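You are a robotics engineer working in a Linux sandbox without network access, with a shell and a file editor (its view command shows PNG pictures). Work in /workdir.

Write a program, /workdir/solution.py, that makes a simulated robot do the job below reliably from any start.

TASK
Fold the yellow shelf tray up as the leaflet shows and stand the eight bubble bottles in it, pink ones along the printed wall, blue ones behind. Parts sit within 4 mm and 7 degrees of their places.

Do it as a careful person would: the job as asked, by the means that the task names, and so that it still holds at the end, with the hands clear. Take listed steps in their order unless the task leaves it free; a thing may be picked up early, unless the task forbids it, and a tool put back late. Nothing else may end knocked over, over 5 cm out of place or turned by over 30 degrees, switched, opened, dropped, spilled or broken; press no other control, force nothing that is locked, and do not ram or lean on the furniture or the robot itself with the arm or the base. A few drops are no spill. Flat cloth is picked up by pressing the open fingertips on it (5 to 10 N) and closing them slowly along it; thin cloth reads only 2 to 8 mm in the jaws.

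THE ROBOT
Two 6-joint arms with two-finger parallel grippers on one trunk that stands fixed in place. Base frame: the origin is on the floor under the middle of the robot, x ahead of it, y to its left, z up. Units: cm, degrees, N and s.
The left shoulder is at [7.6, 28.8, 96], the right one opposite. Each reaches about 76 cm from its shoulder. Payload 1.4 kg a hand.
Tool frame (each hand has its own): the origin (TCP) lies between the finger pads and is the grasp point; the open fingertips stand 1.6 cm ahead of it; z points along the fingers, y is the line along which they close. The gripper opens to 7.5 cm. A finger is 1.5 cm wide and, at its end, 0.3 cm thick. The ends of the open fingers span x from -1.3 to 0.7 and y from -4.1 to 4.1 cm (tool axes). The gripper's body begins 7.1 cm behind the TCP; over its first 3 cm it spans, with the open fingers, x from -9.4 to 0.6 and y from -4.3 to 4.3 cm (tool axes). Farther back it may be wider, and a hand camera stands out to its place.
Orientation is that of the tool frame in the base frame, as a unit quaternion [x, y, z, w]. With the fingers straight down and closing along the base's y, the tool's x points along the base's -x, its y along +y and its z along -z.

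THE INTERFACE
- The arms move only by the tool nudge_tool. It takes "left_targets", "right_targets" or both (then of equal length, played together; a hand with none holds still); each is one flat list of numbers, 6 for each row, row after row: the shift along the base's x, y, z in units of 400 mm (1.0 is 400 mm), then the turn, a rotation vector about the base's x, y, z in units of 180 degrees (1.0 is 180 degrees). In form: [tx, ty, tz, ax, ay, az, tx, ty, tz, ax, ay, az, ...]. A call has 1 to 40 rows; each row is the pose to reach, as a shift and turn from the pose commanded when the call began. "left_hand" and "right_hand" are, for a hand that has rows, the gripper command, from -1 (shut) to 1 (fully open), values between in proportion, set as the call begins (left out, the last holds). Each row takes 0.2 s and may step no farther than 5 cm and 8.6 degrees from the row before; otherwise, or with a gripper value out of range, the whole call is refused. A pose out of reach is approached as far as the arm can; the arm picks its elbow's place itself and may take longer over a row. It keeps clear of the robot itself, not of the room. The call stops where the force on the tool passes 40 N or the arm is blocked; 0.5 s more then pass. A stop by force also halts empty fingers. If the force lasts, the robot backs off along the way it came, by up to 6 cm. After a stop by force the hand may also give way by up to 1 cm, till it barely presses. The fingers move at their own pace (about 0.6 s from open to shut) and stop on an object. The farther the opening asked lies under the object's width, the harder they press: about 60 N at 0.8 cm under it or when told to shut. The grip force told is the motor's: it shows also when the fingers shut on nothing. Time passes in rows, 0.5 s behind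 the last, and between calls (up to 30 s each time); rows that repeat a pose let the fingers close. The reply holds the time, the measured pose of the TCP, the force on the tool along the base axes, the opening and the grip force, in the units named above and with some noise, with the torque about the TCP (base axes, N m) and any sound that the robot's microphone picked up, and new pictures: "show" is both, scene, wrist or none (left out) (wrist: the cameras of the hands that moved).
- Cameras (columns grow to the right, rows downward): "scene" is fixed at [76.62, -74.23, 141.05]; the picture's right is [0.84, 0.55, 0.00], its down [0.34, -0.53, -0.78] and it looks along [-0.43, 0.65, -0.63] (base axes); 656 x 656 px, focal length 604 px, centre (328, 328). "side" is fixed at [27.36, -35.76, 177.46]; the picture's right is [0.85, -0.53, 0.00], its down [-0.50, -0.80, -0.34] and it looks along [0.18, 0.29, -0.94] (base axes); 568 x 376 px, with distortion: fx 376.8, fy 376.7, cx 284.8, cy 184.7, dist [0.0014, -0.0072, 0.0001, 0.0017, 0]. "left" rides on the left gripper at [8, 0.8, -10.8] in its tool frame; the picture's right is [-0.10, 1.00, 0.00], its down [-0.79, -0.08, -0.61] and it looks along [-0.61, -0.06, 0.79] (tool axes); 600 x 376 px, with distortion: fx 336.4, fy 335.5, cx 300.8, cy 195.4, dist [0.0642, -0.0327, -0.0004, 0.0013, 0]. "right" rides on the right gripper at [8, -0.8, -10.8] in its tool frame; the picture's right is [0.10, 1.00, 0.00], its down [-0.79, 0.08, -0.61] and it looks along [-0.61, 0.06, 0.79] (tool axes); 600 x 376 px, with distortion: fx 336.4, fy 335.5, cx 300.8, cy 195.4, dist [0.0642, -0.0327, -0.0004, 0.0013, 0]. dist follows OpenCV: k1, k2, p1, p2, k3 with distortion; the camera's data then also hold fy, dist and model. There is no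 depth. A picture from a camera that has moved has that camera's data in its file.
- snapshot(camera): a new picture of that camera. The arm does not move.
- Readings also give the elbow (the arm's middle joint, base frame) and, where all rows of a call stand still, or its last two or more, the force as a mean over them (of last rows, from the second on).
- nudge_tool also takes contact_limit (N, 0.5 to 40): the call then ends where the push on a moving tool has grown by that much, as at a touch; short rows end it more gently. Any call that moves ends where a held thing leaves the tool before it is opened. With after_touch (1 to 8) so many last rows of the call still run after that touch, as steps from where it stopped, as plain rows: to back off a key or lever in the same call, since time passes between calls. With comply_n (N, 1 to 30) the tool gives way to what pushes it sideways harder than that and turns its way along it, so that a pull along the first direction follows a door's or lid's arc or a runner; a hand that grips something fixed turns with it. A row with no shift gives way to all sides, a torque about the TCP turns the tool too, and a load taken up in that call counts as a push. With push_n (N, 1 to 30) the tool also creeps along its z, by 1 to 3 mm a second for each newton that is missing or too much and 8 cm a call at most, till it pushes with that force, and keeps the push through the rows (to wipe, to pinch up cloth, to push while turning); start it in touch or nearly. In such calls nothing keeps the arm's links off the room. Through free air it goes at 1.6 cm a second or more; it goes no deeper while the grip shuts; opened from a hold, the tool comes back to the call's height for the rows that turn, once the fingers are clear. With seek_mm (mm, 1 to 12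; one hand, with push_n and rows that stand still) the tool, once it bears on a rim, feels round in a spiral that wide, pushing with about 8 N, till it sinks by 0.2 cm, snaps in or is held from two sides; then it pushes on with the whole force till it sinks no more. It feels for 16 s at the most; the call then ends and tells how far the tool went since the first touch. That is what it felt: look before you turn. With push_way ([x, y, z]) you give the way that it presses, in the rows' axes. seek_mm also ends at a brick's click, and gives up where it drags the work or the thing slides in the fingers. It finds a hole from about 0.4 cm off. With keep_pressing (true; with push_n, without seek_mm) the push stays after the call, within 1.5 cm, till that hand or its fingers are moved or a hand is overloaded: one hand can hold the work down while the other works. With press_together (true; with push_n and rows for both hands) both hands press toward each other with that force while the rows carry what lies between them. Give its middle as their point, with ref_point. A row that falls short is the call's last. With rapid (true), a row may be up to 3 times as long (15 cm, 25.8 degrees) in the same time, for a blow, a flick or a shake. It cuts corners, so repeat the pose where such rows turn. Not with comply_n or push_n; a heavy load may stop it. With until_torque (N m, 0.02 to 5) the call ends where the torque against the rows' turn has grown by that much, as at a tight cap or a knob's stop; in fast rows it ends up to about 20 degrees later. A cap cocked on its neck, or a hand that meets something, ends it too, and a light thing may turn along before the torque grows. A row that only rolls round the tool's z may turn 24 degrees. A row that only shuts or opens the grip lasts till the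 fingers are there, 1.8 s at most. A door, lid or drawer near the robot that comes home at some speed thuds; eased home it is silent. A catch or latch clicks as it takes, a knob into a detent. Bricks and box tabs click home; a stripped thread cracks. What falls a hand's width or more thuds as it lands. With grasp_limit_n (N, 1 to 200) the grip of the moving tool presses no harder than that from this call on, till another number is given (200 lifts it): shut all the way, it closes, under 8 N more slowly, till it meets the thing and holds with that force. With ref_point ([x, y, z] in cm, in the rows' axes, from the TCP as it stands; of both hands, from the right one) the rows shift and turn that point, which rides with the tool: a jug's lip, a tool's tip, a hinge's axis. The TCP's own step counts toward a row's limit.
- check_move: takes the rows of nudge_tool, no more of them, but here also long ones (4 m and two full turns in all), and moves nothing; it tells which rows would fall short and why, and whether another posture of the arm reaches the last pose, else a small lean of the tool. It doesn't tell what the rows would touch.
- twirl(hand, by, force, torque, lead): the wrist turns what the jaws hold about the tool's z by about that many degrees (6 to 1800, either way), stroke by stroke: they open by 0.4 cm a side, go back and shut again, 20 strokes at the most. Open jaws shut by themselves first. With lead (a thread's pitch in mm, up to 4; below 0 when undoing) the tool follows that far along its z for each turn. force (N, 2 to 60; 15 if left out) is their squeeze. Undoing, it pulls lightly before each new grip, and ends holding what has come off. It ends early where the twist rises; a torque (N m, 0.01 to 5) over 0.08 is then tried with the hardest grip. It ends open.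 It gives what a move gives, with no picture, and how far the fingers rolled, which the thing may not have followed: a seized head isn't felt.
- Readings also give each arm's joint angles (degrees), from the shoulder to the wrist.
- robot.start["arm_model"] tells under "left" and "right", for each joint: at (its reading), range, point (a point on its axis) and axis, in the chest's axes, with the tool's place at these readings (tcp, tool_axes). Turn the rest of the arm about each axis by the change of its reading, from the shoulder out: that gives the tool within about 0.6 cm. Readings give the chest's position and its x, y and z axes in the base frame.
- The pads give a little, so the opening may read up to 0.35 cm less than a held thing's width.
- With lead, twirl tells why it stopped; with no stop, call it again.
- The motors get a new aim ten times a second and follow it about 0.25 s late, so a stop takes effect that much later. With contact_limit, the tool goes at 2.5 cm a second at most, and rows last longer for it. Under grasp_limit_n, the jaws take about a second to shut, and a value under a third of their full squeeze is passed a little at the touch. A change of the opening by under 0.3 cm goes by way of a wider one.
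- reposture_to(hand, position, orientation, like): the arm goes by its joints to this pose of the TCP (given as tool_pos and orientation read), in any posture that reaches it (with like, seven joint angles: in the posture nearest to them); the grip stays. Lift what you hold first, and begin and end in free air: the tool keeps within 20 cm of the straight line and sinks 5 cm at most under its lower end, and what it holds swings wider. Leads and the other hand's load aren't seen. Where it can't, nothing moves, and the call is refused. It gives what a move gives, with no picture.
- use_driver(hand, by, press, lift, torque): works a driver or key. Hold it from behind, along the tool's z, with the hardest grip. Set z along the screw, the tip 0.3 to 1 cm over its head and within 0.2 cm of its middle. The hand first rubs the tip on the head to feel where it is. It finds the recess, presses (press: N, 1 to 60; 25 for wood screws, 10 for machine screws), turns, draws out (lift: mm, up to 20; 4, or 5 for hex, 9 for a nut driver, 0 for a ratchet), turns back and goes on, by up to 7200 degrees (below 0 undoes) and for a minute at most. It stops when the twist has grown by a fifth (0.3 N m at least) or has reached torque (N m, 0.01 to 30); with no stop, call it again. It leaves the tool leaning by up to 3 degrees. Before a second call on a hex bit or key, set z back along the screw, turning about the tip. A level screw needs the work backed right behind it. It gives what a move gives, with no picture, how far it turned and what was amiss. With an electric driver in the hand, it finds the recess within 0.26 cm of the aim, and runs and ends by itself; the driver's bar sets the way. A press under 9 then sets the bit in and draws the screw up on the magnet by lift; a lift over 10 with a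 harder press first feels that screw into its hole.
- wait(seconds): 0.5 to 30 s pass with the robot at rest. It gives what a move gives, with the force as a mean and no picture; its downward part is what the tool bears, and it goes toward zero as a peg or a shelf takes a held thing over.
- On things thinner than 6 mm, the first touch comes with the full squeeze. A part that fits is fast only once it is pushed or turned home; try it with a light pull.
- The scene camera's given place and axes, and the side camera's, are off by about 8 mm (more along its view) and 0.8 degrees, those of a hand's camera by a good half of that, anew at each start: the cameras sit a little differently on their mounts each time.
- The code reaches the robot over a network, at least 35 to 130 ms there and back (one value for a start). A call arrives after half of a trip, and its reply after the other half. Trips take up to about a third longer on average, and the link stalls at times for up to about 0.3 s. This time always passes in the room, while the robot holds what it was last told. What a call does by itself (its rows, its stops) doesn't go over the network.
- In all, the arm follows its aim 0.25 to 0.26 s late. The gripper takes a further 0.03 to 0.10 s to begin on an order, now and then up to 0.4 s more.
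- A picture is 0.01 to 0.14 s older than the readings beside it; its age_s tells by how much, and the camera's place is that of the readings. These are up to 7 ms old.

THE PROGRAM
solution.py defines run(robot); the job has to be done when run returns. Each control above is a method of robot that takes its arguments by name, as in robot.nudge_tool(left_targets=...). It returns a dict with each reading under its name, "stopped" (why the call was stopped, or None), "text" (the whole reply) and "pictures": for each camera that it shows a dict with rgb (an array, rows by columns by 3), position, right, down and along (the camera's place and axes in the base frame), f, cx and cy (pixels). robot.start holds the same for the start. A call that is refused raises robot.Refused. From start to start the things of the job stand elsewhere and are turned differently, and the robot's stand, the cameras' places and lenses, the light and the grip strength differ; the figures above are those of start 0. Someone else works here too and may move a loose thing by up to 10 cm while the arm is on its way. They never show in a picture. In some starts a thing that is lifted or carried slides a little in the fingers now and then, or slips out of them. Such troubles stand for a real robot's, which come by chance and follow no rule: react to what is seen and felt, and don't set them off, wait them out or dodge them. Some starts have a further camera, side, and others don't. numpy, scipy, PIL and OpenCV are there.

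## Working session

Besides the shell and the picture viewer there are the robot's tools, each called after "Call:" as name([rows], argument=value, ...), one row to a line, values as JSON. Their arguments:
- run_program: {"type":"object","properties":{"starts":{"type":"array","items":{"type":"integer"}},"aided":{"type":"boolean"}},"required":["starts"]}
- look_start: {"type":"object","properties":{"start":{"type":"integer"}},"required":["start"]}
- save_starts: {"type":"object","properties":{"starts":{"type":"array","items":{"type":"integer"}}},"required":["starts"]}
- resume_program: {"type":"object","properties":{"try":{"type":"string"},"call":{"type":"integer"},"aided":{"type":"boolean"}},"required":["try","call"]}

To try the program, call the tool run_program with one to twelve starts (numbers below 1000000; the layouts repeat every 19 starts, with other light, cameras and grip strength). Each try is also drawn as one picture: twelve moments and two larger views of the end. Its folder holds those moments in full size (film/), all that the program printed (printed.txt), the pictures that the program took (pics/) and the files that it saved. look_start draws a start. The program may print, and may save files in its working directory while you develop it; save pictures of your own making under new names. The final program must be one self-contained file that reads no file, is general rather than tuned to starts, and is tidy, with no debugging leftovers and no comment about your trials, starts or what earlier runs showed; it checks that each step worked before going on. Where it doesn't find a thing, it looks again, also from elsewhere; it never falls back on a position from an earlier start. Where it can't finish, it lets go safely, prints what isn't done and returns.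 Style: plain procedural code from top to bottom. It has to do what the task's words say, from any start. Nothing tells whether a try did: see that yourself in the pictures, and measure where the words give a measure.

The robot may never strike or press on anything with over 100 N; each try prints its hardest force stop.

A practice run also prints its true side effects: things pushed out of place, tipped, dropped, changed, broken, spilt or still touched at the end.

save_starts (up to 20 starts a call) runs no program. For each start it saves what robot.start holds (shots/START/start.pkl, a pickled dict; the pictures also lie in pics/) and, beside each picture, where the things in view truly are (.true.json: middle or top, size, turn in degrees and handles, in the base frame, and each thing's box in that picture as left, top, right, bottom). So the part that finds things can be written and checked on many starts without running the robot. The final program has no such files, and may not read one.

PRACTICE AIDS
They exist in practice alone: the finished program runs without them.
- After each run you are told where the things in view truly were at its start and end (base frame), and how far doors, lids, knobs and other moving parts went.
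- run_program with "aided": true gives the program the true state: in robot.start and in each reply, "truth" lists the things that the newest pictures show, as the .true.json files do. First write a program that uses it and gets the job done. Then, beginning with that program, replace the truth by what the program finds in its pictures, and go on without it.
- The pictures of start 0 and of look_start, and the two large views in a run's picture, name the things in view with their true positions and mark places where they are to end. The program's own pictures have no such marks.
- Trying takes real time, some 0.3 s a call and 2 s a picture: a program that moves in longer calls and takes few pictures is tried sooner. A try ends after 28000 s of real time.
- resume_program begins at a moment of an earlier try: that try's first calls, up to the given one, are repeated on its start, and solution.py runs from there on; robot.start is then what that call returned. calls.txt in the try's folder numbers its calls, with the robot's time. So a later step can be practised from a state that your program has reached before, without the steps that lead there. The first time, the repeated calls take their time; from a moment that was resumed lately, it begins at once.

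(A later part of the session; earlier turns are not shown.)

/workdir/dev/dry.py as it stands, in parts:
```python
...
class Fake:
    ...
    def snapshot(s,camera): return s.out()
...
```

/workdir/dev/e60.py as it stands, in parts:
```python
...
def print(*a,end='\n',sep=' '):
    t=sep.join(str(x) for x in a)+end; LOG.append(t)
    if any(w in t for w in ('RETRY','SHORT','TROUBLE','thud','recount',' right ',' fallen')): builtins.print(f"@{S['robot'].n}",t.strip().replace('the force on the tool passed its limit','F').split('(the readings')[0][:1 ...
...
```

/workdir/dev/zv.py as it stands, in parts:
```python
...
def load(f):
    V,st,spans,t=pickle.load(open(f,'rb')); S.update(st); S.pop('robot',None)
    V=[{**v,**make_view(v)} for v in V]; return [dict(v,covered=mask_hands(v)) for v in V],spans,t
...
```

Call:
run_program(starts=[222,226,228,231,232,233,234,235], aided=true)

```text
start 222: the program ran to its end; ended at 1383 s after 875 calls; force stops 0; side effects: none; picture: runs/135_start222/film.png
truly, at the start (base frame, cm): yellow shelf tray middle [36.8, 2.6, 74.1], turned -97.0 degrees; small bubble bottle middle [22.1, 28.5, 79.9], turned 174.0 degrees; small bubble bottle middle [23.3, -21.9, 79.9], turned 23.0 degrees; small bubble bottle middle [25.0, 42.1, 79.9], turned 6.0 degrees; small bubble bottle middle [24.1, -30.9, 79.9], turned 80.0 degrees; small bubble bottle middle [39.7, -32.1, 79.9], turned 12.0 degrees; small bubble bottle middle [44.0, 31.3, 79.9], turned 16.0 degrees; small bubble bottle middle [30.8, -37.1, 79.9], turned 7.0 degrees; small bubble bottle middle [30.7, 27.5, 79.9], turned 150.0 degrees; yellow shelf tray left front ear middle [30.6, 16.0, 74.1], turned to -0.0 degrees (shut 90.0, open 0.0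); yellow shelf tray left outer wall middle [38.4, 15.5, 74.1], turned to 0.0 degrees (shut 90.0, open 0.0); yellow shelf tray left wall top middle [38.7, 18.2, 74.1], turned to -0.0 degrees (shut 90.0, open 0.0); yellow shelf tray front wall middle [28.9, 3.5, 74.1], turned to -0.0 degrees (shut 90.0, open 0.0); yellow shelf tray left inner wall middle [39.0, 21.0, 74.1], turned to -0.0 degrees (shut 90.0, open 0.0); yellow shelf tray left back ear middle [46.0, 14.1, 74.1], turned to 0.0 degrees (shut 90.0, open 0.0); yellow shelf tray right inner wall middle [34.6, -15.8, 74.1], turned to -0.0 degrees (shut 90.0, open 0.0)
truly, at the end (base frame, cm): yellow shelf tray middle [39.6, 1.6, 74.1], turned -91.0 degrees; small bubble bottle middle [42.2, 3.9, 80.2], turned 178.0 degrees; small bubble bottle middle [42.2, -0.8, 80.2], turned 25.0 degrees; small bubble bottle middle [42.4, 8.8, 80.2], turned -28.0 degrees; small bubble bottle middle [42.0, -5.5, 80.2], turned 84.0 degrees; small bubble bottle middle [37.1, -0.8, 80.2], turned 16.0 degrees; small bubble bottle middle [37.2, 4.0, 80.2], turned 13.0 degrees; small bubble bottle middle [37.2, -5.6, 80.2], turned 23.0 degrees; small bubble bottle middle [37.2, 8.7, 80.2], turned 155.0 degrees; yellow shelf tray left wall top middle [39.7, 11.8, 79.0], turned to 93.3 degrees (shut 90.0, open 0.0); yellow shelf tray left front ear middle [36.6, 11.8, 76.5], turned to 89.4 degrees (shut 90.0, open 0.0); yellow shelf tray left outer wall middle [39.7, 12.2, 76.6], turned to 89.4 degrees (shut 90.0, open 0.0); yellow shelf tray left inner wall middle [39.7, 11.4, 76.6], turned to 85.8 degrees (shut 90.0, open 0.0); yellow shelf tray left back ear middle [43.0, 11.8, 76.6], turned to 89.4 degrees (shut 90.0, open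 0.0); yellow shelf tray right wall top middle [39.6, -8.6, 79.0], turned to 93.1 degrees (shut 90.0, open 0.0); yellow shelf tray right front ear middle [36.4, -8.6, 76.5], turned to 89.4 degrees (shut 90.0, open 0.0)
truly, parts that move: yellow shelf tray left front ear turns from 90 (shut) to 0 (open) degrees: -0 at the start, -5.8 to 151.6 on the way, 89.4 at the end; yellow shelf tray left outer wall turns from 90 (shut) to 0 (open) degrees: 0 at the start, 0 to 90.7 on the way, 89.4 at the end; yellow shelf tray left wall top turns from 90 (shut) to 0 (open) degrees: -0 at the start, -0 to 98.4 on the way, 93.3 at the end; yellow shelf tray front wall turns from 90 (shut) to 0 (open) degrees: -0 at the start, -0 to 144.1 on the way, 88.4 at the end; yellow shelf tray left inner wall turns from 90 (shut) to 0 (open) degrees: -0 at the start, -0 to 111.1 on the way, 85.8 at the end; yellow shelf tray left back ear turns from 90 (shut) to 0 (open) degrees: 0 at the start, -8.9 to 167.3 on the way, 89.4 at the end; yellow shelf tray right inner wall turns from 90 (shut) to 0 (open) degrees: -0 at the start, -0 to 110.4 on the way, 86.1 at the end; yellow shelf tray right wall top turns from 90 (shut) to 0 (open) degrees: -0 at the start, -0 to 98 on the way, 93.1 at the end
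WORST 0.28

start 226: the program ran to its end; ended at 1621 s after 983 calls; force stops 1, the hardest at 50 N; side effects: none; picture: runs/135_start226/film.png
truly, at the start (base frame, cm): yellow shelf tray middle [51.9, -10.3, 74.1], turned -89.0 degrees; small bubble bottle middle [42.8, 19.6, 79.9], turned 73.0 degrees; small bubble bottle middle [41.8, -38.3, 79.9], turned 18.0 degrees; small bubble bottle middle [37.8, 31.7, 79.9], turned 5.0 degrees; small bubble bottle middle [46.4, -52.6, 79.9], turned 73.0 degrees; small bubble bottle middle [49.1, -38.1, 79.9], turned -24.0 degrees; small bubble bottle middle [60.8, 14.3, 79.9], turned -23.0 degrees; small bubble bottle middle [62.7, -47.3, 79.9], turned 112.0 degrees; small bubble bottle middle [44.7, 26.9, 79.9], turned 32.0 degrees; yellow shelf tray right front ear middle [44.3, -23.0, 74.1], turned to 0.0 degrees (shut 90.0, open 0.0); yellow shelf tray right inner wall middle [52.2, -28.8, 74.1], turned to -0.0 degrees (shut 90.0, open 0.0); yellow shelf tray right wall top middle [52.1, -26.1, 74.1], turned to -0.0 degrees (shut 90.0, open 0.0); yellow shelf tray right outer wall middle [52.1, -23.3, 74.1], turned to 0.0 degrees (shut 90.0, open 0.0); yellow shelf tray front wall middle [43.9, -10.4, 74.1], turned to -0.0 degrees (shut 90.0, open 0.0); yellow shelf tray right back ear middle [59.8, -22.7, 74.1], turned to -0.0 degrees (shut 90.0, open 0.0); yellow shelf tray back wall middle [59.8, -10.1, 74.1], turned to -0.0 degrees (shut 90.0, open 0.0)
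truly, at the end (base frame, cm): yellow shelf tray middle [42.1, 1.7, 74.1], turned -90.0 degrees; small bubble bottle middle [44.7, 4.2, 80.2], turned 88.0 degrees; small bubble bottle middle [44.6, -0.8, 80.2], turned 32.0 degrees; small bubble bottle middle [44.8, 8.8, 80.2], turned 1.0 degrees; small bubble bottle middle [44.5, -5.6, 80.2], turned 103.0 degrees; small bubble bottle middle [39.5, -0.8, 80.2], turned -13.0 degrees; small bubble bottle middle [39.5, 8.9, 80.2], turned -8.0 degrees; small bubble bottle middle [39.6, -5.7, 80.2], turned 142.0 degrees; small bubble bottle middle [39.6, 4.1, 80.2], turned 36.0 degrees; yellow shelf tray left wall top middle [42.1, 11.9, 79.0], turned to 92.3 degrees (shut 90.0, open 0.0); yellow shelf tray left front ear middle [38.9, 11.9, 76.5], turned to 89.4 degrees (shut 90.0, open 0.0); yellow shelf tray left outer wall middle [42.1, 12.2, 76.6], turned to 89.4 degrees (shut 90.0, open 0.0); yellow shelf tray left inner wall middle [42.1, 11.5, 76.6], turned to 86.8 degrees (shut 90.0, open 0.0); yellow shelf tray left back ear middle [45.3, 11.9, 76.6], turned to 89.4 degrees (shut 90.0, open 0.0); yellow shelf tray right wall top middle [42.1, -8.6, 79.0], turned to 92.4 degrees (shut 90.0, open 0.0); yellow shelf tray right front ear middle [39.0, -8.6, 76.5], turned to 89.4 degrees (shut 90.0, open 0.0)
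truly, parts that move: yellow shelf tray right front ear turns from 90 (shut) to 0 (open) degrees: 0 at the start, -17.1 to 151 on the way, 89.4 at the end; yellow shelf tray right inner wall turns from 90 (shut) to 0 (open) degrees: -0 at the start, -0 to 111.7 on the way, 86.8 at the end; yellow shelf tray right wall top turns from 90 (shut) to 0 (open) degrees: -0 at the start, -0.1 to 96.2 on the way, 92.4 at the end; yellow shelf tray right outer wall turns from 90 (shut) to 0 (open) degrees: 0 at the start, 0 to 90.5 on the way, 89.4 at the end; yellow shelf tray front wall turns from 90 (shut) to 0 (open) degrees: -0 at the start, -0 to 144.2 on the way, 88.5 at the end; yellow shelf tray right back ear turns from 90 (shut) to 0 (open) degrees: -0 at the start, -22.9 to 142.4 on the way, 89.4 at the end; yellow shelf tray back wall turns from 90 (shut) to 0 (open) degrees: -0 at the start, -0 to 146.4 on the way, 86.2 at the end; yellow shelf tray left inner wall turns from 90 (shut) to 0 (open) degrees: -0 at the start, -0.1 to 107.7 on the way, 86.8 at the end
@830 RETRY fill_next () stopped in row 20 (right hand): the held thing left the tool; the commanded pose is now the measured one
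@858 recount {'blue': 0, 'pink': 1}
@858 fallen 2.9 150 [ 42.33 -16.31  76.04] [-0.98 -0.19  0.  ]
@864 fallen 4.1 197 [ 42.29 -16.26  76.24] [-0.98 -0.19 -0.01]
@865 right -2.2 [ 0.63  0.12 -0.77] 5.0 [ 40.55 -20.17  85.04] [-0.22  0.74 -0.63]
@866 RETRY fill_next () stopped in row 12 (right hand): F at 50 N 
@894 recount {'blue': 0, 'pink': 1}
@894 fallen 3.4 126 [ 42.38 -16.36  75.89] [-0.98 -0.19 -0.  ]
@900 fallen 3.7999997 168 [ 42.28 -16.35  76.26] [-0.98 -0.2  -0.03]
@901 right -2.1 [ 0.63  0.13 -0.77] 5.0 [ 40.55 -20.17  85.03] [-0.22  0.75 -0.62]
@933 recount {'blue': 0, 'pink': 0}
WORST 0.21

start 228: the program ran to its end; ended at 1539 s after 885 calls; force stops 0; side effects: none; picture: runs/135_start228/film.png
truly, at the start (base frame, cm): yellow shelf tray middle [44.0, -1.8, 74.1], turned -108.0 degrees; small bubble bottle middle [41.3, 25.5, 79.9], turned 4.0 degrees; small bubble bottle middle [42.9, -30.2, 79.9], turned 167.0 degrees; small bubble bottle middle [44.5, 34.3, 79.9], turned 35.0 degrees; small bubble bottle middle [36.6, -38.7, 79.9], turned 72.0 degrees; small bubble bottle middle [56.8, -29.0, 79.9], turned 7.0 degrees; small bubble bottle middle [49.6, 22.2, 79.9], turned -28.0 degrees; small bubble bottle middle [58.8, -42.8, 79.9], turned 13.0 degrees; small bubble bottle middle [63.6, 21.7, 79.9], turned 69.0 degrees; yellow shelf tray left front ear middle [40.6, 12.5, 74.1], turned to -0.0 degrees (shut 90.0, open 0.0); yellow shelf tray right inner wall middle [38.2, -19.4, 74.1], turned to -0.0 degrees (shut 90.0, open 0.0); yellow shelf tray left inner wall middle [49.8, 15.8, 74.1], turned to -0.0 degrees (shut 90.0, open 0.0); yellow shelf tray right wall top middle [39.0, -16.8, 74.1], turned to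 -0.0 degrees (shut 90.0, open 0.0); yellow shelf tray left wall top middle [49.0, 13.2, 74.1], turned to -0.0 degrees (shut 90.0, open 0.0)
truly, at the end (base frame, cm): yellow shelf tray middle [42.7, 1.8, 74.1], turned -90.0 degrees; small bubble bottle middle [45.2, 8.9, 80.2], turned 10.0 degrees; small bubble bottle middle [45.3, -0.6, 80.2], turned 168.0 degrees; small bubble bottle middle [45.4, 4.2, 80.2], turned 27.0 degrees; small bubble bottle middle [45.2, -5.4, 80.2], turned 89.0 degrees; small bubble bottle middle [40.1, -0.6, 80.2], turned 7.0 degrees; small bubble bottle middle [40.2, 9.0, 80.2], turned -19.0 degrees; small bubble bottle middle [40.2, -5.4, 80.2], turned 28.0 degrees; small bubble bottle middle [40.1, 4.2, 80.2], turned 75.0 degrees; yellow shelf tray left wall top middle [42.7, 12.0, 79.0], turned to 92.2 degrees (shut 90.0, open 0.0); yellow shelf tray left front ear middle [39.6, 12.0, 76.5], turned to 89.4 degrees (shut 90.0, open 0.0); yellow shelf tray left outer wall middle [42.7, 12.3, 76.6], turned to 89.4 degrees (shut 90.0, open 0.0); yellow shelf tray left inner wall middle [42.7, 11.6, 76.6], turned to 87.0 degrees (shut 90.0, open 0.0); yellow shelf tray right wall top middle [42.8, -8.5, 79.0], turned to 91.6 degrees (shut 90.0, open 0.0); yellow shelf tray right front ear middle [39.6, -8.4, 76.5], turned to 89.4 degrees (shut 90.0, open 0.0); yellow shelf tray left back ear middle [46.0, 12.0, 76.6], turned to 89.4 degrees (shut 90.0, open 0.0)
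truly, parts that move: yellow shelf tray left front ear turns from 90 (shut) to 0 (open) degrees: -0 at the start, -17 to 147.1 on the way, 89.4 at the end; yellow shelf tray right inner wall turns from 90 (shut) to 0 (open) degrees: -0 at the start, -0 to 110.7 on the way, 87.5 at the end; yellow shelf tray left inner wall turns from 90 (shut) to 0 (open) degrees: -0 at the start, -0 to 107.8 on the way, 87 at the end; yellow shelf tray right wall top turns from 90 (shut) to 0 (open) degrees: -0 at the start, -0 to 98.1 on the way, 91.6 at the end; yellow shelf tray left wall top turns from 90 (shut) to 0 (open) degrees: -0 at the start, -0 to 98.6 on the way, 92.2 at the end; yellow shelf tray right front ear turns from 90 (shut) to 0 (open) degrees: 0 at the start, -5.8 to 150.7 on the way, 89.4 at the end; yellow shelf tray right outer wall turns from 90 (shut) to 0 (open) degrees: 0 at the start, 0 to 90.5 on the way, 89.4 at the end; yellow shelf tray right back ear turns from 90 (shut) to 0 (open) degrees: -0 at the start, -10.1 to 143.6 on the way, 89.4 at the end
WORST 0.15

start 231: the program ran to its end; ended at 1484 s after 862 calls; force stops 0; side effects: none; picture: runs/135_start231/film.png
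truly, at the start (base frame, cm): yellow shelf tray middle [48.2, -2.2, 74.1], turned -77.0 degrees; small bubble bottle middle [36.2, 14.2, 79.9], turned -18.0 degrees; small bubble bottle middle [38.0, -37.0, 79.9], turned 26.0 degrees; small bubble bottle middle [38.5, 32.1, 79.9], turned 40.0 degrees; small bubble bottle middle [42.4, -44.9, 79.9], turned -51.0 degrees; small bubble bottle middle [57.8, -27.6, 79.9], turned 142.0 degrees; small bubble bottle middle [42.7, 24.4, 79.9], turned 94.0 degrees; small bubble bottle middle [55.4, -50.1, 79.9], turned 110.0 degrees; small bubble bottle middle [64.5, 28.2, 79.9], turned 104.0 degrees; yellow shelf tray right front ear middle [43.5, -16.2, 74.1], turned to 0.0 degrees (shut 90.0, open 0.0); yellow shelf tray front wall middle [40.5, -4.0, 74.1], turned to -0.0 degrees (shut 90.0, open 0.0); yellow shelf tray right outer wall middle [51.2, -14.9, 74.1], turned to 0.0 degrees (shut 90.0, open 0.0); yellow shelf tray right wall top middle [51.8, -17.6, 74.1], turned to -0.0 degrees (shut 90.0, open 0.0); yellow shelf tray right inner wall middle [52.4, -20.3, 74.1], turned to -0.0 degrees (shut 90.0, open 0.0); yellow shelf tray left front ear middle [37.8, 8.2, 74.1], turned to -0.0 degrees (shut 90.0, open 0.0); yellow shelf tray left inner wall middle [44.0, 15.8, 74.1], turned to -0.0 degrees (shut 90.0, open 0.0)
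truly, at the end (base frame, cm): yellow shelf tray middle [42.2, 2.4, 74.1], turned -89.0 degrees; small bubble bottle middle [44.6, 9.5, 80.2], turned 10.0 degrees; small bubble bottle middle [44.6, 0.1, 80.2], turned 41.0 degrees; small bubble bottle middle [44.9, 5.0, 80.2], turned 36.0 degrees; small bubble bottle middle [44.7, -4.7, 80.2], turned -26.0 degrees; small bubble bottle middle [39.8, 0.0, 80.2], turned 142.0 degrees; small bubble bottle middle [39.8, 4.8, 80.2], turned 102.0 degrees; small bubble bottle middle [39.9, -4.8, 80.2], turned 135.0 degrees; small bubble bottle middle [39.7, 9.6, 80.2], turned 102.0 degrees; yellow shelf tray left wall top middle [42.1, 12.6, 79.0], turned to 93.1 degrees (shut 90.0, open 0.0); yellow shelf tray left front ear middle [39.0, 12.6, 76.5], turned to 89.4 degrees (shut 90.0, open 0.0); yellow shelf tray left outer wall middle [42.1, 13.0, 76.6], turned to 89.4 degrees (shut 90.0, open 0.0); yellow shelf tray left inner wall middle [42.1, 12.3, 76.6], turned to 86.1 degrees (shut 90.0, open 0.0); yellow shelf tray left back ear middle [45.4, 12.7, 76.6], turned to 89.4 degrees (shut 90.0, open 0.0); yellow shelf tray right wall top middle [42.3, -7.8, 79.0], turned to 92.9 degrees (shut 90.0, open 0.0); yellow shelf tray right front ear middle [39.2, -7.8, 76.5], turned to 89.4 degrees (shut 90.0, open 0.0)
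truly, parts that move: yellow shelf tray right front ear turns from 90 (shut) to 0 (open) degrees: 0 at the start, -6.6 to 150.6 on the way, 89.4 at the end; yellow shelf tray front wall turns from 90 (shut) to 0 (open) degrees: -0 at the start, -0 to 144.4 on the way, 88.6 at the end; yellow shelf tray right outer wall turns from 90 (shut) to 0 (open) degrees: 0 at the start, 0 to 90.5 on the way, 89.4 at the end; yellow shelf tray right wall top turns from 90 (shut) to 0 (open) degrees: -0 at the start, -0 to 98.6 on the way, 92.9 at the end; yellow shelf tray right inner wall turns from 90 (shut) to 0 (open) degrees: -0 at the start, -0 to 111.5 on the way, 86.2 at the end; yellow shelf tray left front ear turns from 90 (shut) to 0 (open) degrees: -0 at the start, -17.8 to 145.9 on the way, 89.4 at the end; yellow shelf tray left inner wall turns from 90 (shut) to 0 (open) degrees: -0 at the start, -0 to 107 on the way, 86.1 at the end; yellow shelf tray left wall top turns from 90 (shut) to 0 (open) degrees: -0 at the start, -0 to 98.4 on the way, 93.1 at the end
WORST 0.25

start 232: the program ran to its end; ended at 1389 s after 816 calls; force stops 0; side effects: none; picture: runs/135_start232/film.png
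truly, at the start (base frame, cm): yellow shelf tray middle [48.9, 7.8, 74.1], turned -65.0 degrees; small bubble bottle middle [36.8, 36.1, 79.9], turned 3.0 degrees; small bubble bottle middle [40.0, -19.9, 79.9], turned 102.0 degrees; small bubble bottle middle [40.9, 49.3, 79.9], turned 117.0 degrees; small bubble bottle middle [44.9, -38.5, 79.9], turned 76.0 degrees; small bubble bottle middle [52.0, -22.8, 79.9], turned -81.0 degrees; small bubble bottle middle [58.7, 30.4, 79.9], turned 2.0 degrees; small bubble bottle middle [57.6, -32.4, 79.9], turned -15.0 degrees; small bubble bottle middle [62.1, 38.5, 79.9], turned 36.0 degrees; yellow shelf tray left inner wall middle [41.0, 24.6, 74.1], turned to -0.0 degrees (shut 90.0, open 0.0); yellow shelf tray left wall top middle [42.2, 22.1, 74.1], turned to -0.0 degrees (shut 90.0, open 0.0); yellow shelf tray left outer wall middle [43.4, 19.6, 74.1], turned to 0.0 degrees (shut 90.0, open 0.0); yellow shelf tray left back ear middle [50.6, 22.4, 74.1], turned to 0.0 degrees (shut 90.0, open 0.0); yellow shelf tray left front ear middle [36.5, 15.9, 74.1], turned to -0.0 degrees (shut 90.0, open 0.0)
truly, at the end (base frame, cm): yellow shelf tray middle [42.1, 2.6, 74.1], turned -90.0 degrees; small bubble bottle middle [44.6, 4.9, 80.2], turned -8.0 degrees; small bubble bottle middle [44.8, 0.1, 80.2], turned 87.0 degrees; small bubble bottle middle [44.7, 9.6, 80.2], turned 88.0 degrees; small bubble bottle middle [44.9, -4.7, 80.2], turned 90.0 degrees; small bubble bottle middle [39.7, -4.5, 80.2], turned -88.0 degrees; small bubble bottle middle [39.6, 5.0, 80.2], turned 1.0 degrees; small bubble bottle middle [39.7, 0.1, 80.2], turned -11.0 degrees; small bubble bottle middle [39.5, 9.7, 80.2],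 turned 27.0 degrees; yellow shelf tray left wall top middle [42.1, 12.8, 79.0], turned to 92.6 degrees (shut 90.0, open 0.0); yellow shelf tray left front ear middle [38.9, 12.8, 76.5], turned to 89.4 degrees (shut 90.0, open 0.0); yellow shelf tray left outer wall middle [42.1, 13.1, 76.6], turned to 89.4 degrees (shut 90.0, open 0.0); yellow shelf tray left inner wall middle [42.1, 12.4, 76.6], turned to 86.6 degrees (shut 90.0, open 0.0); yellow shelf tray right wall top middle [42.2, -7.6, 79.0], turned to 91.0 degrees (shut 90.0, open 0.0); yellow shelf tray right front ear middle [39.0, -7.6, 76.5], turned to 89.4 degrees (shut 90.0, open 0.0); yellow shelf tray left back ear middle [45.2, 12.8, 76.5], turned to 89.5 degrees (shut 90.0, open 0.0)
truly, parts that move: yellow shelf tray left inner wall turns from 90 (shut) to 0 (open) degrees: -0 at the start, -0 to 107 on the way, 86.6 at the end; yellow shelf tray left wall top turns from 90 (shut) to 0 (open) degrees: -0 at the start, -0 to 98.2 on the way, 92.6 at the end; yellow shelf tray left outer wall turns from 90 (shut) to 0 (open) degrees: 0 at the start, 0 to 90.6 on the way, 89.4 at the end; yellow shelf tray left back ear turns from 90 (shut) to 0 (open) degrees: 0 at the start, -22.9 to 142.5 on the way, 89.5 at the end; yellow shelf tray left front ear turns from 90 (shut) to 0 (open) degrees: -0 at the start, -19.2 to 154.2 on the way, 89.4 at the end; yellow shelf tray front wall turns from 90 (shut) to 0 (open) degrees: -0 at the start, -0 to 145 on the way, 88.6 at the end; yellow shelf tray right front ear turns from 90 (shut) to 0 (open) degrees: 0 at the start, -7.6 to 147 on the way, 89.4 at the end; yellow shelf tray back wall turns from 90 (shut) to 0 (open) degrees: -0 at the start, -0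 to 146.4 on the way, 89.8 at the end
WORST 0.27

start 233: the program ran to its end; ended at 1753 s after 1040 calls; force stops 4, the hardest at 40 N; side effects: none; picture: runs/135_start233/film.png
truly, at the start (base frame, cm): yellow shelf tray middle [31.8, 4.7, 74.1], turned -99.0 degrees; small bubble bottle middle [20.5, 18.7, 79.9], turned 11.0 degrees; small bubble bottle middle [27.7, -31.1, 79.9], turned 19.0 degrees; small bubble bottle middle [42.5, 30.4, 79.9], turned 26.0 degrees; small bubble bottle middle [22.9, -41.5, 79.9], turned 67.0 degrees; small bubble bottle middle [35.6, -28.0, 79.9], turned -17.0 degrees; small bubble bottle middle [28.9, 32.7, 79.9], turned -12.0 degrees; small bubble bottle middle [50.2, -37.7, 79.9], turned 52.0 degrees; small bubble bottle middle [47.6, 39.1, 79.9], turned 43.0 degrees; yellow shelf tray left front ear middle [26.0, 18.3, 74.1], turned to -0.0 degrees (shut 90.0, open 0.0); yellow shelf tray left outer wall middle [33.8, 17.6, 74.1], turned to 0.0 degrees (shut 90.0, open 0.0); yellow shelf tray left wall top middle [34.2, 20.3, 74.1], turned to -0.0 degrees (shut 90.0, open 0.0); yellow shelf tray left inner wall middle [34.6, 23.0, 74.1], turned to -0.0 degrees (shut 90.0, open 0.0); yellow shelf tray front wall middle [24.0, 5.9, 74.1], turned to -0.0 degrees (shut 90.0, open 0.0); yellow shelf tray left back ear middle [41.4, 16.0, 74.1], turned to 0.0 degrees (shut 90.0, open 0.0); yellow shelf tray right inner wall middle [29.0, -13.6, 74.1], turned to -0.0 degrees (shut 90.0, open 0.0)
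truly, at the end (base frame, cm): yellow shelf tray middle [39.8, 2.0, 74.1], turned -90.0 degrees; small bubble bottle middle [42.3, 9.2, 80.2], turned 10.0 degrees; small bubble bottle middle [42.4, -0.4, 80.2], turned 24.0 degrees; small bubble bottle middle [42.5, 4.4, 80.2], turned 25.0 degrees; small bubble bottle middle [42.4, -5.1, 80.2], turned 82.0 degrees; small bubble bottle middle [37.4, -0.5, 80.2], turned -19.0 degrees; small bubble bottle middle [37.3, 4.4, 80.2], turned -19.0 degrees; small bubble bottle middle [37.1, -5.4, 80.2], turned 64.0 degrees; small bubble bottle middle [37.3, 9.1, 80.2], turned 30.0 degrees; yellow shelf tray left wall top middle [39.8, 12.2, 79.0], turned to 89.7 degrees (shut 90.0, open 0.0); yellow shelf tray left front ear middle [36.6, 12.2, 76.5], turned to 89.4 degrees (shut 90.0, open 0.0); yellow shelf tray left outer wall middle [39.8, 12.6, 76.6], turned to 89.4 degrees (shut 90.0, open 0.0); yellow shelf tray left inner wall middle [39.8, 11.8, 76.6], turned to 89.4 degrees (shut 90.0, open 0.0); yellow shelf tray left back ear middle [42.9, 12.2, 76.5], turned to 89.5 degrees (shut 90.0, open 0.0); yellow shelf tray right wall top middle [39.9, -8.2, 79.0], turned to 92.3 degrees (shut 90.0, open 0.0); yellow shelf tray right front ear middle [36.7, -8.2, 76.5], turned to 89.4 degrees (shut 90.0, open 0.0)
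truly, parts that move: yellow shelf tray left front ear turns from 90 (shut) to 0 (open) degrees: -0 at the start, -4.3 to 153.5 on the way, 89.4 at the end; yellow shelf tray left outer wall turns from 90 (shut) to 0 (open) degrees: 0 at the start, 0 to 90.6 on the way, 89.4 at the end; yellow shelf tray left wall top turns from 90 (shut) to 0 (open) degrees: -0 at the start, -0.1 to 98.6 on the way, 89.7 at the end; yellow shelf tray left inner wall turns from 90 (shut) to 0 (open) degrees: -0 at the start, -0.1 to 111.5 on the way, 89.4 at the end; yellow shelf tray front wall turns from 90 (shut) to 0 (open) degrees: -0 at the start, -0 to 143.7 on the way, 88.1 at the end; yellow shelf tray left back ear turns from 90 (shut) to 0 (open) degrees: 0 at the start, -5.3 to 141.3 on the way, 89.5 at the end; yellow shelf tray right inner wall turns from 90 (shut) to 0 (open) degrees: -0 at the start, -0.1 to 106.3 on the way, 86.8 at the end; yellow shelf tray right wall top turns from 90 (shut) to 0 (open) degrees: -0 at the start, -0.1 to 98.9 on the way, 92.3 at the end
@178 RETRY begin_walls () stopped in row 4 (left hand): F at 40 N 
@221 RETRY begin_walls () stopped in row 8 (left hand): F at 40 N 
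@261 RETRY begin_walls () stopped in row 2 (left hand): F at 40 N 
@347 RETRY raise_wall ('right', -1) stopped in row 6 (left hand): F at 40 N 
WORST 0.25

start 234: the program ran to its end; ended at 1598 s after 977 calls; force stops 0; side effects: none; picture: runs/135_start234/film.png
truly, at the start (base frame, cm): yellow shelf tray middle [41.6, -8.6, 74.1], turned -94.0 degrees; small bubble bottle middle [33.7, 24.2, 79.9], turned -27.0 degrees; small bubble bottle middle [31.3, -30.0, 79.9], turned 11.0 degrees; small bubble bottle middle [31.7, 32.2, 79.9], turned -132.0 degrees; small bubble bottle middle [32.2, -43.9, 79.9], turned -48.0 degrees; small bubble bottle middle [46.5, -34.3, 79.9], turned -44.0 degrees; small bubble bottle middle [56.8, 24.8, 79.9], turned 75.0 degrees; small bubble bottle middle [44.2, -43.7, 79.9], turned 5.0 degrees; small bubble bottle middle [43.2, 23.1, 79.9], turned 45.0 degrees; yellow shelf tray right outer wall middle [40.7, -21.6, 74.1], turned to 0.0 degrees (shut 90.0, open 0.0); yellow shelf tray right wall top middle [40.5, -24.4, 74.1], turned to -0.0 degrees (shut 90.0, open 0.0); yellow shelf tray right front ear middle [32.9, -20.6, 74.1], turned to 0.0 degrees (shut 90.0, open 0.0); yellow shelf tray right inner wall middle [40.3, -27.1, 74.1], turned to -0.0 degrees (shut 90.0, open 0.0); yellow shelf tray right back ear middle [48.4, -21.7, 74.1], turned to -0.0 degrees (shut 90.0, open 0.0); yellow shelf tray front wall middle [33.7, -8.0, 74.1], turned to -0.0 degrees (shut 90.0, open 0.0); yellow shelf tray left front ear middle [34.8, 4.5, 74.1], turned to -0.0 degrees (shut 90.0, open 0.0)
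truly, at the end (base frame, cm): yellow shelf tray middle [41.9, 2.0, 74.1], turned -90.0 degrees; small bubble bottle middle [44.4, 4.4, 80.2], turned -14.0 degrees; small bubble bottle middle [44.4, -5.2, 80.2], turned 9.0 degrees; small bubble bottle middle [44.4, 9.1, 80.2], turned -139.0 degrees; small bubble bottle middle [44.2, -0.3, 80.2], turned -18.0 degrees; small bubble bottle middle [39.3, -0.4, 80.2], turned -37.0 degrees; small bubble bottle middle [39.4, 9.2, 80.2], turned 80.0 degrees; small bubble bottle middle [39.4, -5.1, 80.2], turned 26.0 degrees; small bubble bottle middle [39.4, 4.5, 80.2], turned 55.0 degrees; yellow shelf tray left wall top middle [41.9, 12.2, 79.0], turned to 92.6 degrees (shut 90.0, open 0.0); yellow shelf tray left front ear middle [38.8, 12.3, 76.5], turned to 89.4 degrees (shut 90.0, open 0.0); yellow shelf tray left outer wall middle [41.9, 12.6, 76.6], turned to 89.4 degrees (shut 90.0, open 0.0); yellow shelf tray left inner wall middle [41.9, 11.9, 76.6], turned to 86.6 degrees (shut 90.0, open 0.0); yellow shelf tray left back ear middle [45.2, 12.2, 76.6], turned to 89.4 degrees (shut 90.0, open 0.0); yellow shelf tray right wall top middle [41.8, -8.2, 79.0], turned to 92.4 degrees (shut 90.0, open 0.0); yellow shelf tray right outer wall middle [41.8, -8.5, 76.6], turned to 89.4 degrees (shut 90.0, open 0.0)
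truly, parts that move: yellow shelf tray right outer wall turns from 90 (shut) to 0 (open) degrees: 0 at the start, -0.1 to 90.5 on the way, 89.4 at the end; yellow shelf tray right wall top turns from 90 (shut) to 0 (open) degrees: -0 at the start, -0 to 98.2 on the way, 92.4 at the end; yellow shelf tray right front ear turns from 90 (shut) to 0 (open) degrees: 0 at the start, -19.5 to 154.1 on the way, 89.4 at the end; yellow shelf tray right inner wall turns from 90 (shut) to 0 (open) degrees: -0 at the start, -0 to 110.6 on the way, 86.8 at the end; yellow shelf tray right back ear turns from 90 (shut) to 0 (open) degrees: -0 at the start, -22.9 to 139.8 on the way, 89.4 at the end; yellow shelf tray front wall turns from 90 (shut) to 0 (open) degrees: -0 at the start, -0 to 145.1 on the way, 88.7 at the end; yellow shelf tray left front ear turns from 90 (shut) to 0 (open) degrees: -0 at the start, -8 to 148.3 on the way, 89.4 at the end; yellow shelf tray left inner wall turns from 90 (shut) to 0 (open) degrees: -0 at the start, -0 to 109.7 on the way, 86.6 at the end
@96 RETRY begin_walls () stopped in row 8 (right hand): the held thing left the tool; the commanded pose is now the measured one
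@132 recount {'blue': 0, 'pink': 0}
WORST 0.27

start 235: the program ran to its end; ended at 1398 s after 827 calls; force stops 1, the hardest at 40 N; side effects: none; picture: runs/135_start235/film.png
truly, at the start (base frame, cm): yellow shelf tray middle [37.9, 13.0, 74.1], turned -66.0 degrees; small bubble bottle middle [26.8, 35.5, 79.9], turned 19.0 degrees; small bubble bottle middle [32.6, -17.4, 79.9], turned -2.0 degrees; small bubble bottle middle [34.9, 52.3, 79.9], turned 23.0 degrees; small bubble bottle middle [28.8, -27.5, 79.9], turned 76.0 degrees; small bubble bottle middle [45.3, -17.2, 79.9], turned -61.0 degrees; small bubble bottle middle [29.7, 42.5, 79.9], turned -13.0 degrees; small bubble bottle middle [49.4, -33.4, 79.9], turned 26.0 degrees; small bubble bottle middle [46.8, 42.5, 79.9], turned -63.0 degrees; yellow shelf tray left outer wall middle [32.6, 24.8, 74.1], turned to 0.0 degrees (shut 90.0, open 0.0); yellow shelf tray left wall top middle [31.5, 27.4, 74.1], turned to -0.0 degrees (shut 90.0, open 0.0); yellow shelf tray left inner wall middle [30.3, 29.9, 74.1], turned to -0.0 degrees (shut 90.0, open 0.0); yellow shelf tray left front ear middle [25.7, 21.3, 74.1], turned to -0.0 degrees (shut 90.0, open 0.0); yellow shelf tray left back ear middle [39.9, 27.6, 74.1], turned to 0.0 degrees (shut 90.0, open 0.0); yellow shelf tray front wall middle [30.6, 9.8, 74.1], turned to -0.0 degrees (shut 90.0, open 0.0); yellow shelf tray back wall middle [45.1, 16.2, 74.1], turned to -0.0 degrees (shut 90.0, open 0.0)
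truly, at the end (base frame, cm): yellow shelf tray middle [40.9, 1.8, 74.1], turned -90.0 degrees; small bubble bottle middle [43.6, 4.2, 80.2], turned 3.0 degrees; small bubble bottle middle [43.5, -0.6, 80.2], turned -25.0 degrees; small bubble bottle middle [43.4, 8.9, 80.2], turned -9.0 degrees; small bubble bottle middle [43.4, -5.4, 80.2], turned 72.0 degrees; small bubble bottle middle [38.5, -5.4, 80.2], turned -77.0 degrees; small bubble bottle middle [38.3, 9.0, 80.2], turned -41.0 degrees; small bubble bottle middle [38.3, -0.7, 80.2], turned 32.0 degrees; small bubble bottle middle [38.4, 4.3, 80.2], turned -81.0 degrees; yellow shelf tray left wall top middle [40.8, 12.0, 79.0], turned to 92.2 degrees (shut 90.0, open 0.0); yellow shelf tray left front ear middle [37.7, 12.0, 76.5], turned to 89.4 degrees (shut 90.0, open 0.0); yellow shelf tray left outer wall middle [40.8, 12.4, 76.6], turned to 89.4 degrees (shut 90.0, open 0.0); yellow shelf tray left inner wall middle [40.8, 11.7, 76.6], turned to 87.0 degrees (shut 90.0, open 0.0); yellow shelf tray right wall top middle [40.9, -8.4, 79.0], turned to 89.9 degrees (shut 90.0, open 0.0); yellow shelf tray right front ear middle [37.7, -8.4, 76.5], turned to 89.4 degrees (shut 90.0, open 0.0); yellow shelf tray left back ear middle [44.1, 12.0, 76.6], turned to 89.4 degrees (shut 90.0, open 0.0)
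truly, parts that move: yellow shelf tray left outer wall turns from 90 (shut) to 0 (open) degrees: 0 at the start, 0 to 90.5 on the way, 89.4 at the end; yellow shelf tray left wall top turns from 90 (shut) to 0 (open) degrees: -0 at the start, -0.1 to 98 on the way, 92.2 at the end; yellow shelf tray left inner wall turns from 90 (shut) to 0 (open) degrees: -0 at the start, -0.1 to 108.4 on the way, 87 at the end; yellow shelf tray left front ear turns from 90 (shut) to 0 (open) degrees: -0 at the start, -15 to 149.3 on the way, 89.4 at the end; yellow shelf tray left back ear turns from 90 (shut) to 0 (open) degrees: 0 at the start, -24.9 to 143.6 on the way, 89.4 at the end; yellow shelf tray front wall turns from 90 (shut) to 0 (open) degrees: -0 at the start, -0 to 143.6 on the way, 88.4 at the end; yellow shelf tray back wall turns from 90 (shut) to 0 (open) degrees: -0 at the start, -0 to 147.1 on the way, 86.1 at the end; yellow shelf tray right front ear turns from 90 (shut) to 0 (open) degrees: 0 at the start, -1.8 to 149.2 on the way, 89.4 at the end
@226 RETRY raise_wall ('left', -1) stopped in row 6 (right hand): F at 40 N 
WORST 0.15
```

```bash
cd /workdir && sed -n '8,60p' runs/135_start233/log.txt | grep -v '^$' | grep -v "^left\|^right\|RETRY\|^bring" | cut -c1-330; echo; grep -n "RETRY" -B3 runs/135_start235/log.txt | cut -c1-300; echo;  grep -A8 "^ right" runs/135_start226/log.txt | cut -c1-250 | head -30; sed -n '863,868p' runs/135_start226/calls.txt
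```

```text
 look153 0.94 [30.96  4.91 -8.53] [-0.84  0.21  0.47] bw=-0/-0.0
 look158 0.91 [31.07  4.43 -8.68] [-0.73 -0.27  0.32] bw=0/0.0
 [touch T=([31.8, 4.7, 74.1], -99.0, 0) g7.25/3 F5,-1,2 H-2,1,13 [10.04 -5.76  0.13]] [rest T=([31.7, 4.7, 74.1], -99.0, 0) bw=3.8 g7.44/0 F-0,0,-1 H-3,3,15]
 look174 0.89 [30.84  4.56 -8.97] [-0.86 -0.14  0.03] bw=3/3.8
  STOP call 178 stopped in row 4 (left hand): the force on the tool passed its limit at 40 N (the readings are from after the stop); the commanded pose is now the measured one
 look189 0.95 [30.93  5.05 -9.7 ] [-0.77  0.15  0.3 ] bw=3/4.0
 look198 0.97 [30.94  5.02 -9.72] [-0.76  0.12  0.28] bw=3/4.0
 look203 0.93 [30.91  4.6  -9.57] [-0.79 -0.3   0.43] bw=3/4.0
 [touch T=([31.7, 4.9, 74.1], -100.0, 0) g7.25/3 F7,2,3 H-3,2,16 [10.09 -5.82  0.16]] [-26 T=([31.6, 4.9, 74.1], -100.0, 0) bw=44.3 g6.6/8 F12,-0,18 H-4,2,15]
  STOP call 221 stopped in row 8 (left hand): the force on the tool passed its limit at 40 N (the readings are from after the stop); the commanded pose is now the measured one
 look232 0.99 [ 30.16   5.39 -12.  ] [-0.84  0.19  0.  ] bw=20/20.6
 look237 1.00 [ 30.2    5.4  -12.29] [-0.8   0.2  -0.29] bw=20/20.6
 look242 0.79 [ 30.15   5.36 -12.56] [-0.85  0.16 -0.56] bw=9/20.6
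 [touch T=([31.0, 5.2, 74.1], -102.0, 0) bw=20.6 g7.33/2 F4,-2,5 H-2,3,16 [10.24 -5.87  0.15]] [-26 T=([30.9, 5.2, 74.1], -103.0, 0) bw=60.6 low=1.0 g5.54/8 F10,-1,19 H-4,2,16]
  STOP call 261 stopped in row 2 (left hand): the force on the tool passed its limit at 40 N (the readings are from after the stop); the commanded pose is now the measured one
 look272 0.98 [ 30.14   5.4  -13.16] [-0.66  0.1  -0.16] bw=31/33.4
 look277 0.99 [ 29.94   5.51 -12.98] [-0.86  0.21  0.02] bw=32/33.4
 look282 0.89 [ 29.94   5.35 -13.43] [-0.86  0.05 -0.43] bw=28/33.3
 [touch T=([30.9, 5.3, 74.1], -103.0, 0) bw=33.3 g7.22/1 F2,-2,8 H-2,1,16 [10.03 -5.74  0.18]] [55 bw=52.5 g7.24/2 F6,0,-1 H-2,1,18] [81 T=([30.8, 5.3, 74.1], -103.0, 0) bw=79.5 g7.25/3 F7,1,-6 H-3,0,18] [back bw=72.8 g7.22/1 F4,1,-1 H-2,-0,17] [pinch T=([29.9, 5.5, 74.1], -105.0, 0) bw=87.9 g0.21/54 F-3,-1,7 H0,1,3 [ 4.67 -5.9 
 look310 0.97 [ 37.03   3.52 -17.11] [-0.67  0.02 -0.11] bw=84/85.5
 look313 1.00 [ 36.86   3.7  -16.86] [-0.84  0.2   0.14] fw=0/0.5
 look318 0.91 [ 36.79   3.34 -16.68] [-0.91 -0.26  0.32] bw=83/71.0 fw=4/0.5

29- [touch  g7.22/2 F-5,3,8 H1,1,17 [-10.75   6.14   0.22]] [touch T=([41.8, -4.0, 74.1], -74.0, 0) g7.27/4 F-8,-1,3 H2,0,17 [-9.83  6.29  0.21]] [32 fw=27.2 g7.29/4 F-9,4,-1 H2,0,18]
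30-  STOP call 226 stopped in row 6 (right hand): the force on the tool passed its limit at 40 N (the readings are from after the stop); the commanded pose is now the measured one
31-
32:RETRY raise_wall ('left', -1) stopped in row 6 (right hand): the force on the tool passed its limit at 40 N (the readings are from after the stop); the commanded pose is now the measured one

 right -2.2 [ 0.63  0.12 -0.77] 5.0 [ 40.55 -20.17  85.04] [-0.22  0.74 -0.63]
  STOP call 866 stopped in row 12 (right hand): the force on the tool passed its limit at 50 N (the readings are from after the stop) (hand on the robot's body); the commanded pose is now the measured one

RETRY fill_next () stopped in row 12 (right hand): the force on the tool passed its limit at 50 N (the readings are from after the stop) (hand on the robot's body); the commanded pose is now the measured one

recount {'blue': 0, 'pink': 1}
 fallen 3.4 126 [ 42.38 -16.36  75.89] [-0.98 -0.19 -0.  ]
 fallen 3.7999997 168 [ 42.28 -16.35  76.26] [-0.98 -0.2  -0.03]

 right -2.1 [ 0.63  0.13 -0.77] 5.0 [ 40.55 -20.17  85.03] [-0.22  0.75 -0.62] close 41 [ 42.2  -16.38  76.22] [-0.98 -0.19 -0.03]
recount {'blue': 0, 'pink': 0}

 slots 0.54 [42.26  1.82  0.27] 50 [-0.11 -0.05] [-0.05 -0.1 ]; 62 [-0.14 -0.04] [-0.15 -0.1 ]; 69 [-0.06 -0.05] [-0.05 -0.1 ]; 
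bring pink [ 40.21 -20.14] [ 40. -18.] [ 39.32 -12.65] 1.0 15 gap 2.87 33 [-0.11 -0.05  0.05] in jaws 32 33 [-0.06 -0.05  0.07] [-0.4   0.12] down [-0.09 -0.09  0.21]
 slots 0.59 [42.16  1.95  0.42] 48 [-0.09 -0.13] [-0.05 -0.1 ]; 57 [-0.19 -0.11] [-0.15 -0.1 ]; 61 [ 0.02 -0.1 ] [-0.05 -0.1 ]; 71 [-0.   -0.18] [ 0.05 -0.2 ]; 
 slots 0.62 [42.23  1.71 -0.27] 48 [-0.04  0.1 ] [0.05 0.1 ]; 59 [ 0.07 -0.05] [ 0.15 -0.1 ]; 59 [ 0.13 -0.03] [ 0.05 -0.  ]; 72 [-0.02  0.03] [-0.05  0.  ]; 
 slots 0.57 [42.13  1.91  0.51] 49 [-0.07 -0.11] [-0.05 -0.1 ]; 57 [-0.17 -0.09] [-0.15 -0.1 ]; 61 [ 0.06 -0.08] [-0.05 -0.1 ]; 71 [-0.01 -0.13] [ 0.05 -0.2 ]; 
checkpoint fill_tray call 979
863 1417.2 s nudge_tool
864 1418.0 s nudge_tool
865 1424.7 s check_move
866 1427.8 s nudge_tool
867 1429.1 s nudge_tool
868 1430.5 s nudge_tool
```

```bash
cd /workdir && cat > solution.py <<'EOF'
def run(robot):
    s=robot.start
    print(s['text'][:1100])
    robot.snapshot(camera='scene')
EOF
```

```text
(no output)
```

Call:
resume_program(try="runs/135_start226", call=866)

```text
start 226: the program ran to its end; ended at 1428 s after 1 calls; force stops 1, the hardest at 50 N; side effects: none; picture: runs/136_start226/film.png
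truly, at the start (base frame, cm): yellow shelf tray middle [51.9, -10.3, 74.1], turned -89.0 degrees; small bubble bottle middle [42.8, 19.6, 79.9], turned 73.0 degrees; small bubble bottle middle [41.8, -38.3, 79.9], turned 18.0 degrees; small bubble bottle middle [37.8, 31.7, 79.9], turned 5.0 degrees; small bubble bottle middle [46.4, -52.6, 79.9], turned 73.0 degrees; small bubble bottle middle [49.1, -38.1, 79.9], turned -24.0 degrees; small bubble bottle middle [60.8, 14.3, 79.9], turned -23.0 degrees; small bubble bottle middle [62.7, -47.3, 79.9], turned 112.0 degrees; small bubble bottle middle [44.7, 26.9, 79.9], turned 32.0 degrees; yellow shelf tray right front ear middle [44.3, -23.0, 74.1], turned to 0.0 degrees (shut 90.0, open 0.0); yellow shelf tray right inner wall middle [52.2, -28.8, 74.1], turned to -0.0 degrees (shut 90.0, open 0.0); yellow shelf tray right wall top middle [52.1, -26.1, 74.1], turned to -0.0 degrees (shut 90.0, open 0.0); yellow shelf tray right outer wall middle [52.1, -23.3, 74.1], turned to 0.0 degrees (shut 90.0, open 0.0); yellow shelf tray front wall middle [43.9, -10.4, 74.1], turned to -0.0 degrees (shut 90.0, open 0.0); yellow shelf tray right back ear middle [59.8, -22.7, 74.1], turned to -0.0 degrees (shut 90.0, open 0.0); yellow shelf tray back wall middle [59.8, -10.1, 74.1], turned to -0.0 degrees (shut 90.0, open 0.0)
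truly, at the end (base frame, cm): yellow shelf tray middle [42.1, 1.7, 74.1], turned -90.0 degrees; small bubble bottle middle [44.7, 4.2, 80.2], turned 88.0 degrees; small bubble bottle middle [44.6, -0.8, 80.2], turned 32.0 degrees; small bubble bottle middle [44.8, 8.8, 80.2], turned 1.0 degrees; small bubble bottle middle [44.5, -5.6, 80.2], turned 103.0 degrees; small bubble bottle middle [39.5, -0.8, 80.2], turned -13.0 degrees; small bubble bottle middle [39.5, 8.9, 80.2], turned -8.0 degrees; small bubble bottle middle [42.1, -16.5, 76.1], turned -79.0 degrees; small bubble bottle middle [39.6, 4.1, 80.2], turned 36.0 degrees; yellow shelf tray right front ear middle [39.0, -8.6, 76.5], turned to 89.4 degrees (shut 90.0, open 0.0); yellow shelf tray right wall top middle [42.1, -8.6, 79.0], turned to 92.4 degrees (shut 90.0, open 0.0); yellow shelf tray right outer wall middle [42.1, -8.9, 76.6], turned to 89.4 degrees (shut 90.0, open 0.0); yellow shelf tray right inner wall middle [42.1, -8.2, 76.6], turned to 86.8 degrees (shut 90.0, open 0.0); yellow shelf tray right back ear middle [45.4, -8.5, 76.6], turned to 89.4 degrees (shut 90.0, open 0.0); yellow shelf tray front wall middle [36.6, 1.6, 76.6], turned to 88.5 degrees (shut 90.0, open 0.0); yellow shelf tray back wall middle [47.7, 1.7, 76.6], turned to 86.2 degrees (shut 90.0, open 0.0)
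truly, parts that move: yellow shelf tray right front ear turns from 90 (shut) to 0 (open) degrees: 0 at the start, -17.1 to 151 on the way, 89.4 at the end; yellow shelf tray right inner wall turns from 90 (shut) to 0 (open) degrees: -0 at the start, -0 to 111.7 on the way, 86.8 at the end; yellow shelf tray right wall top turns from 90 (shut) to 0 (open) degrees: -0 at the start, -0.1 to 96.2 on the way, 92.4 at the end; yellow shelf tray right outer wall turns from 90 (shut) to 0 (open) degrees: 0 at the start, 0 to 90.5 on the way, 89.4 at the end; yellow shelf tray front wall turns from 90 (shut) to 0 (open) degrees: -0 at the start, -0 to 144.2 on the way, 88.5 at the end; yellow shelf tray right back ear turns from 90 (shut) to 0 (open) degrees: -0 at the start, -22.9 to 142.4 on the way, 89.4 at the end; yellow shelf tray back wall turns from 90 (shut) to 0 (open) degrees: -0 at the start, -0 to 146.4 on the way, 86.2 at the end; yellow shelf tray left inner wall turns from 90 (shut) to 0 (open) degrees: -0 at the start, -0.1 to 107.7 on the way, 86.8 at the end
clock: 1427.8
left_tool_pos: [26.79, 36.02, 96.97]
left_orientation: [-0.034, 0.992, 0.003, 0.122]
left_force: [-0.5, 0.5, -0.2]
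left_torque: [0.01, 0.04, -0.01]
left_finger_gap: 7.46
left_grasp_force: 0.1
left_joint angles: [-16.0, -15.6, 0.0, 119.5, 62.3, 87.0, -11.8]
left_elbow: [1.11, 28.6, 121.38]
right_tool_pos: [30.88, -18.35, 81.55]
right_orientation: [-0.105, 0.947, 0.027, 0.301]
right_force: [0.4, -0.2, 7.7]
right_torque: [-0.21, 1.28, 0.03]
right_finger_gap: 7.49
right_grasp_force: 0.1
right_joint angles: [29.1, -3.3, 0.0, 154.3, -4.9, 100.2, 13.4]
right_elbow: [6.4, -29.8, 122.39]
right joints allow a turn about the tool's z of: [110.0, -140.0]
chest position: [-0.02, -0.0, 96.01]
chest axes: [[1.0, 0.0, 0.0], [0.0, 1.0, 0.0], [0.0, 0.0, 1.0]]
stops so far: 1, the hardest at 50 N
stopped in row 12 (right hand): the force on the tool passed its limit at 50 N (the readings are from after the stop) (hand on the robot's body); the commanded pose is now the measured one
```

```bash
cd /workdir && ls runs/136_start226/pics; python3 - <<'EOF'
import pickle,numpy as np,glob
s=pickle.load(open(glob.glob('/workdir/shots/*/start.pkl')[0],'rb'))
print(s['arm_model']['right'])
EOF
```

```text
934_scene.json
934_scene.png
{'at': [16.94, 14.41, 0.0, 89.1, 76.1, 89.51, 16.37], 'range': [[-148.0, 173.0], [-88.0, 118.0], [0.0, 0.0], [2.0, 175.0], [-88.0, 88.0], [2.0, 178.0], [-118.0, 118.0]], 'point': [[6.0, -30.0, -4.09], [7.91, -29.41, 0.0], [7.91, -29.41, 0.0], [14.2, -27.5, 25.57], [38.33, -20.15, 25.68], [42.15, -18.99, 18.31], [38.39, -20.1, 14.75]], 'axis': [[0.0, 0.0, 1.0], [-0.2914, 0.9566, 0.0], [0.0, 0.0, 0.0], [-0.2914, 0.9566, 0.0], [-0.2914, 0.9566, 0.0], [-0.9566, -0.2914, -0.0067], [0.0039, 0.0101, -0.9999]], 'slides': [False, False, False, False, False, False, False], 'tcp': [34.04, -20.01, 1.63], 'tool_axes': [[-0.9999, -0.0101, -0.004], [-0.0101, 0.9999, 0.0101], [0.0039, 0.0101, -0.9999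]]}
```

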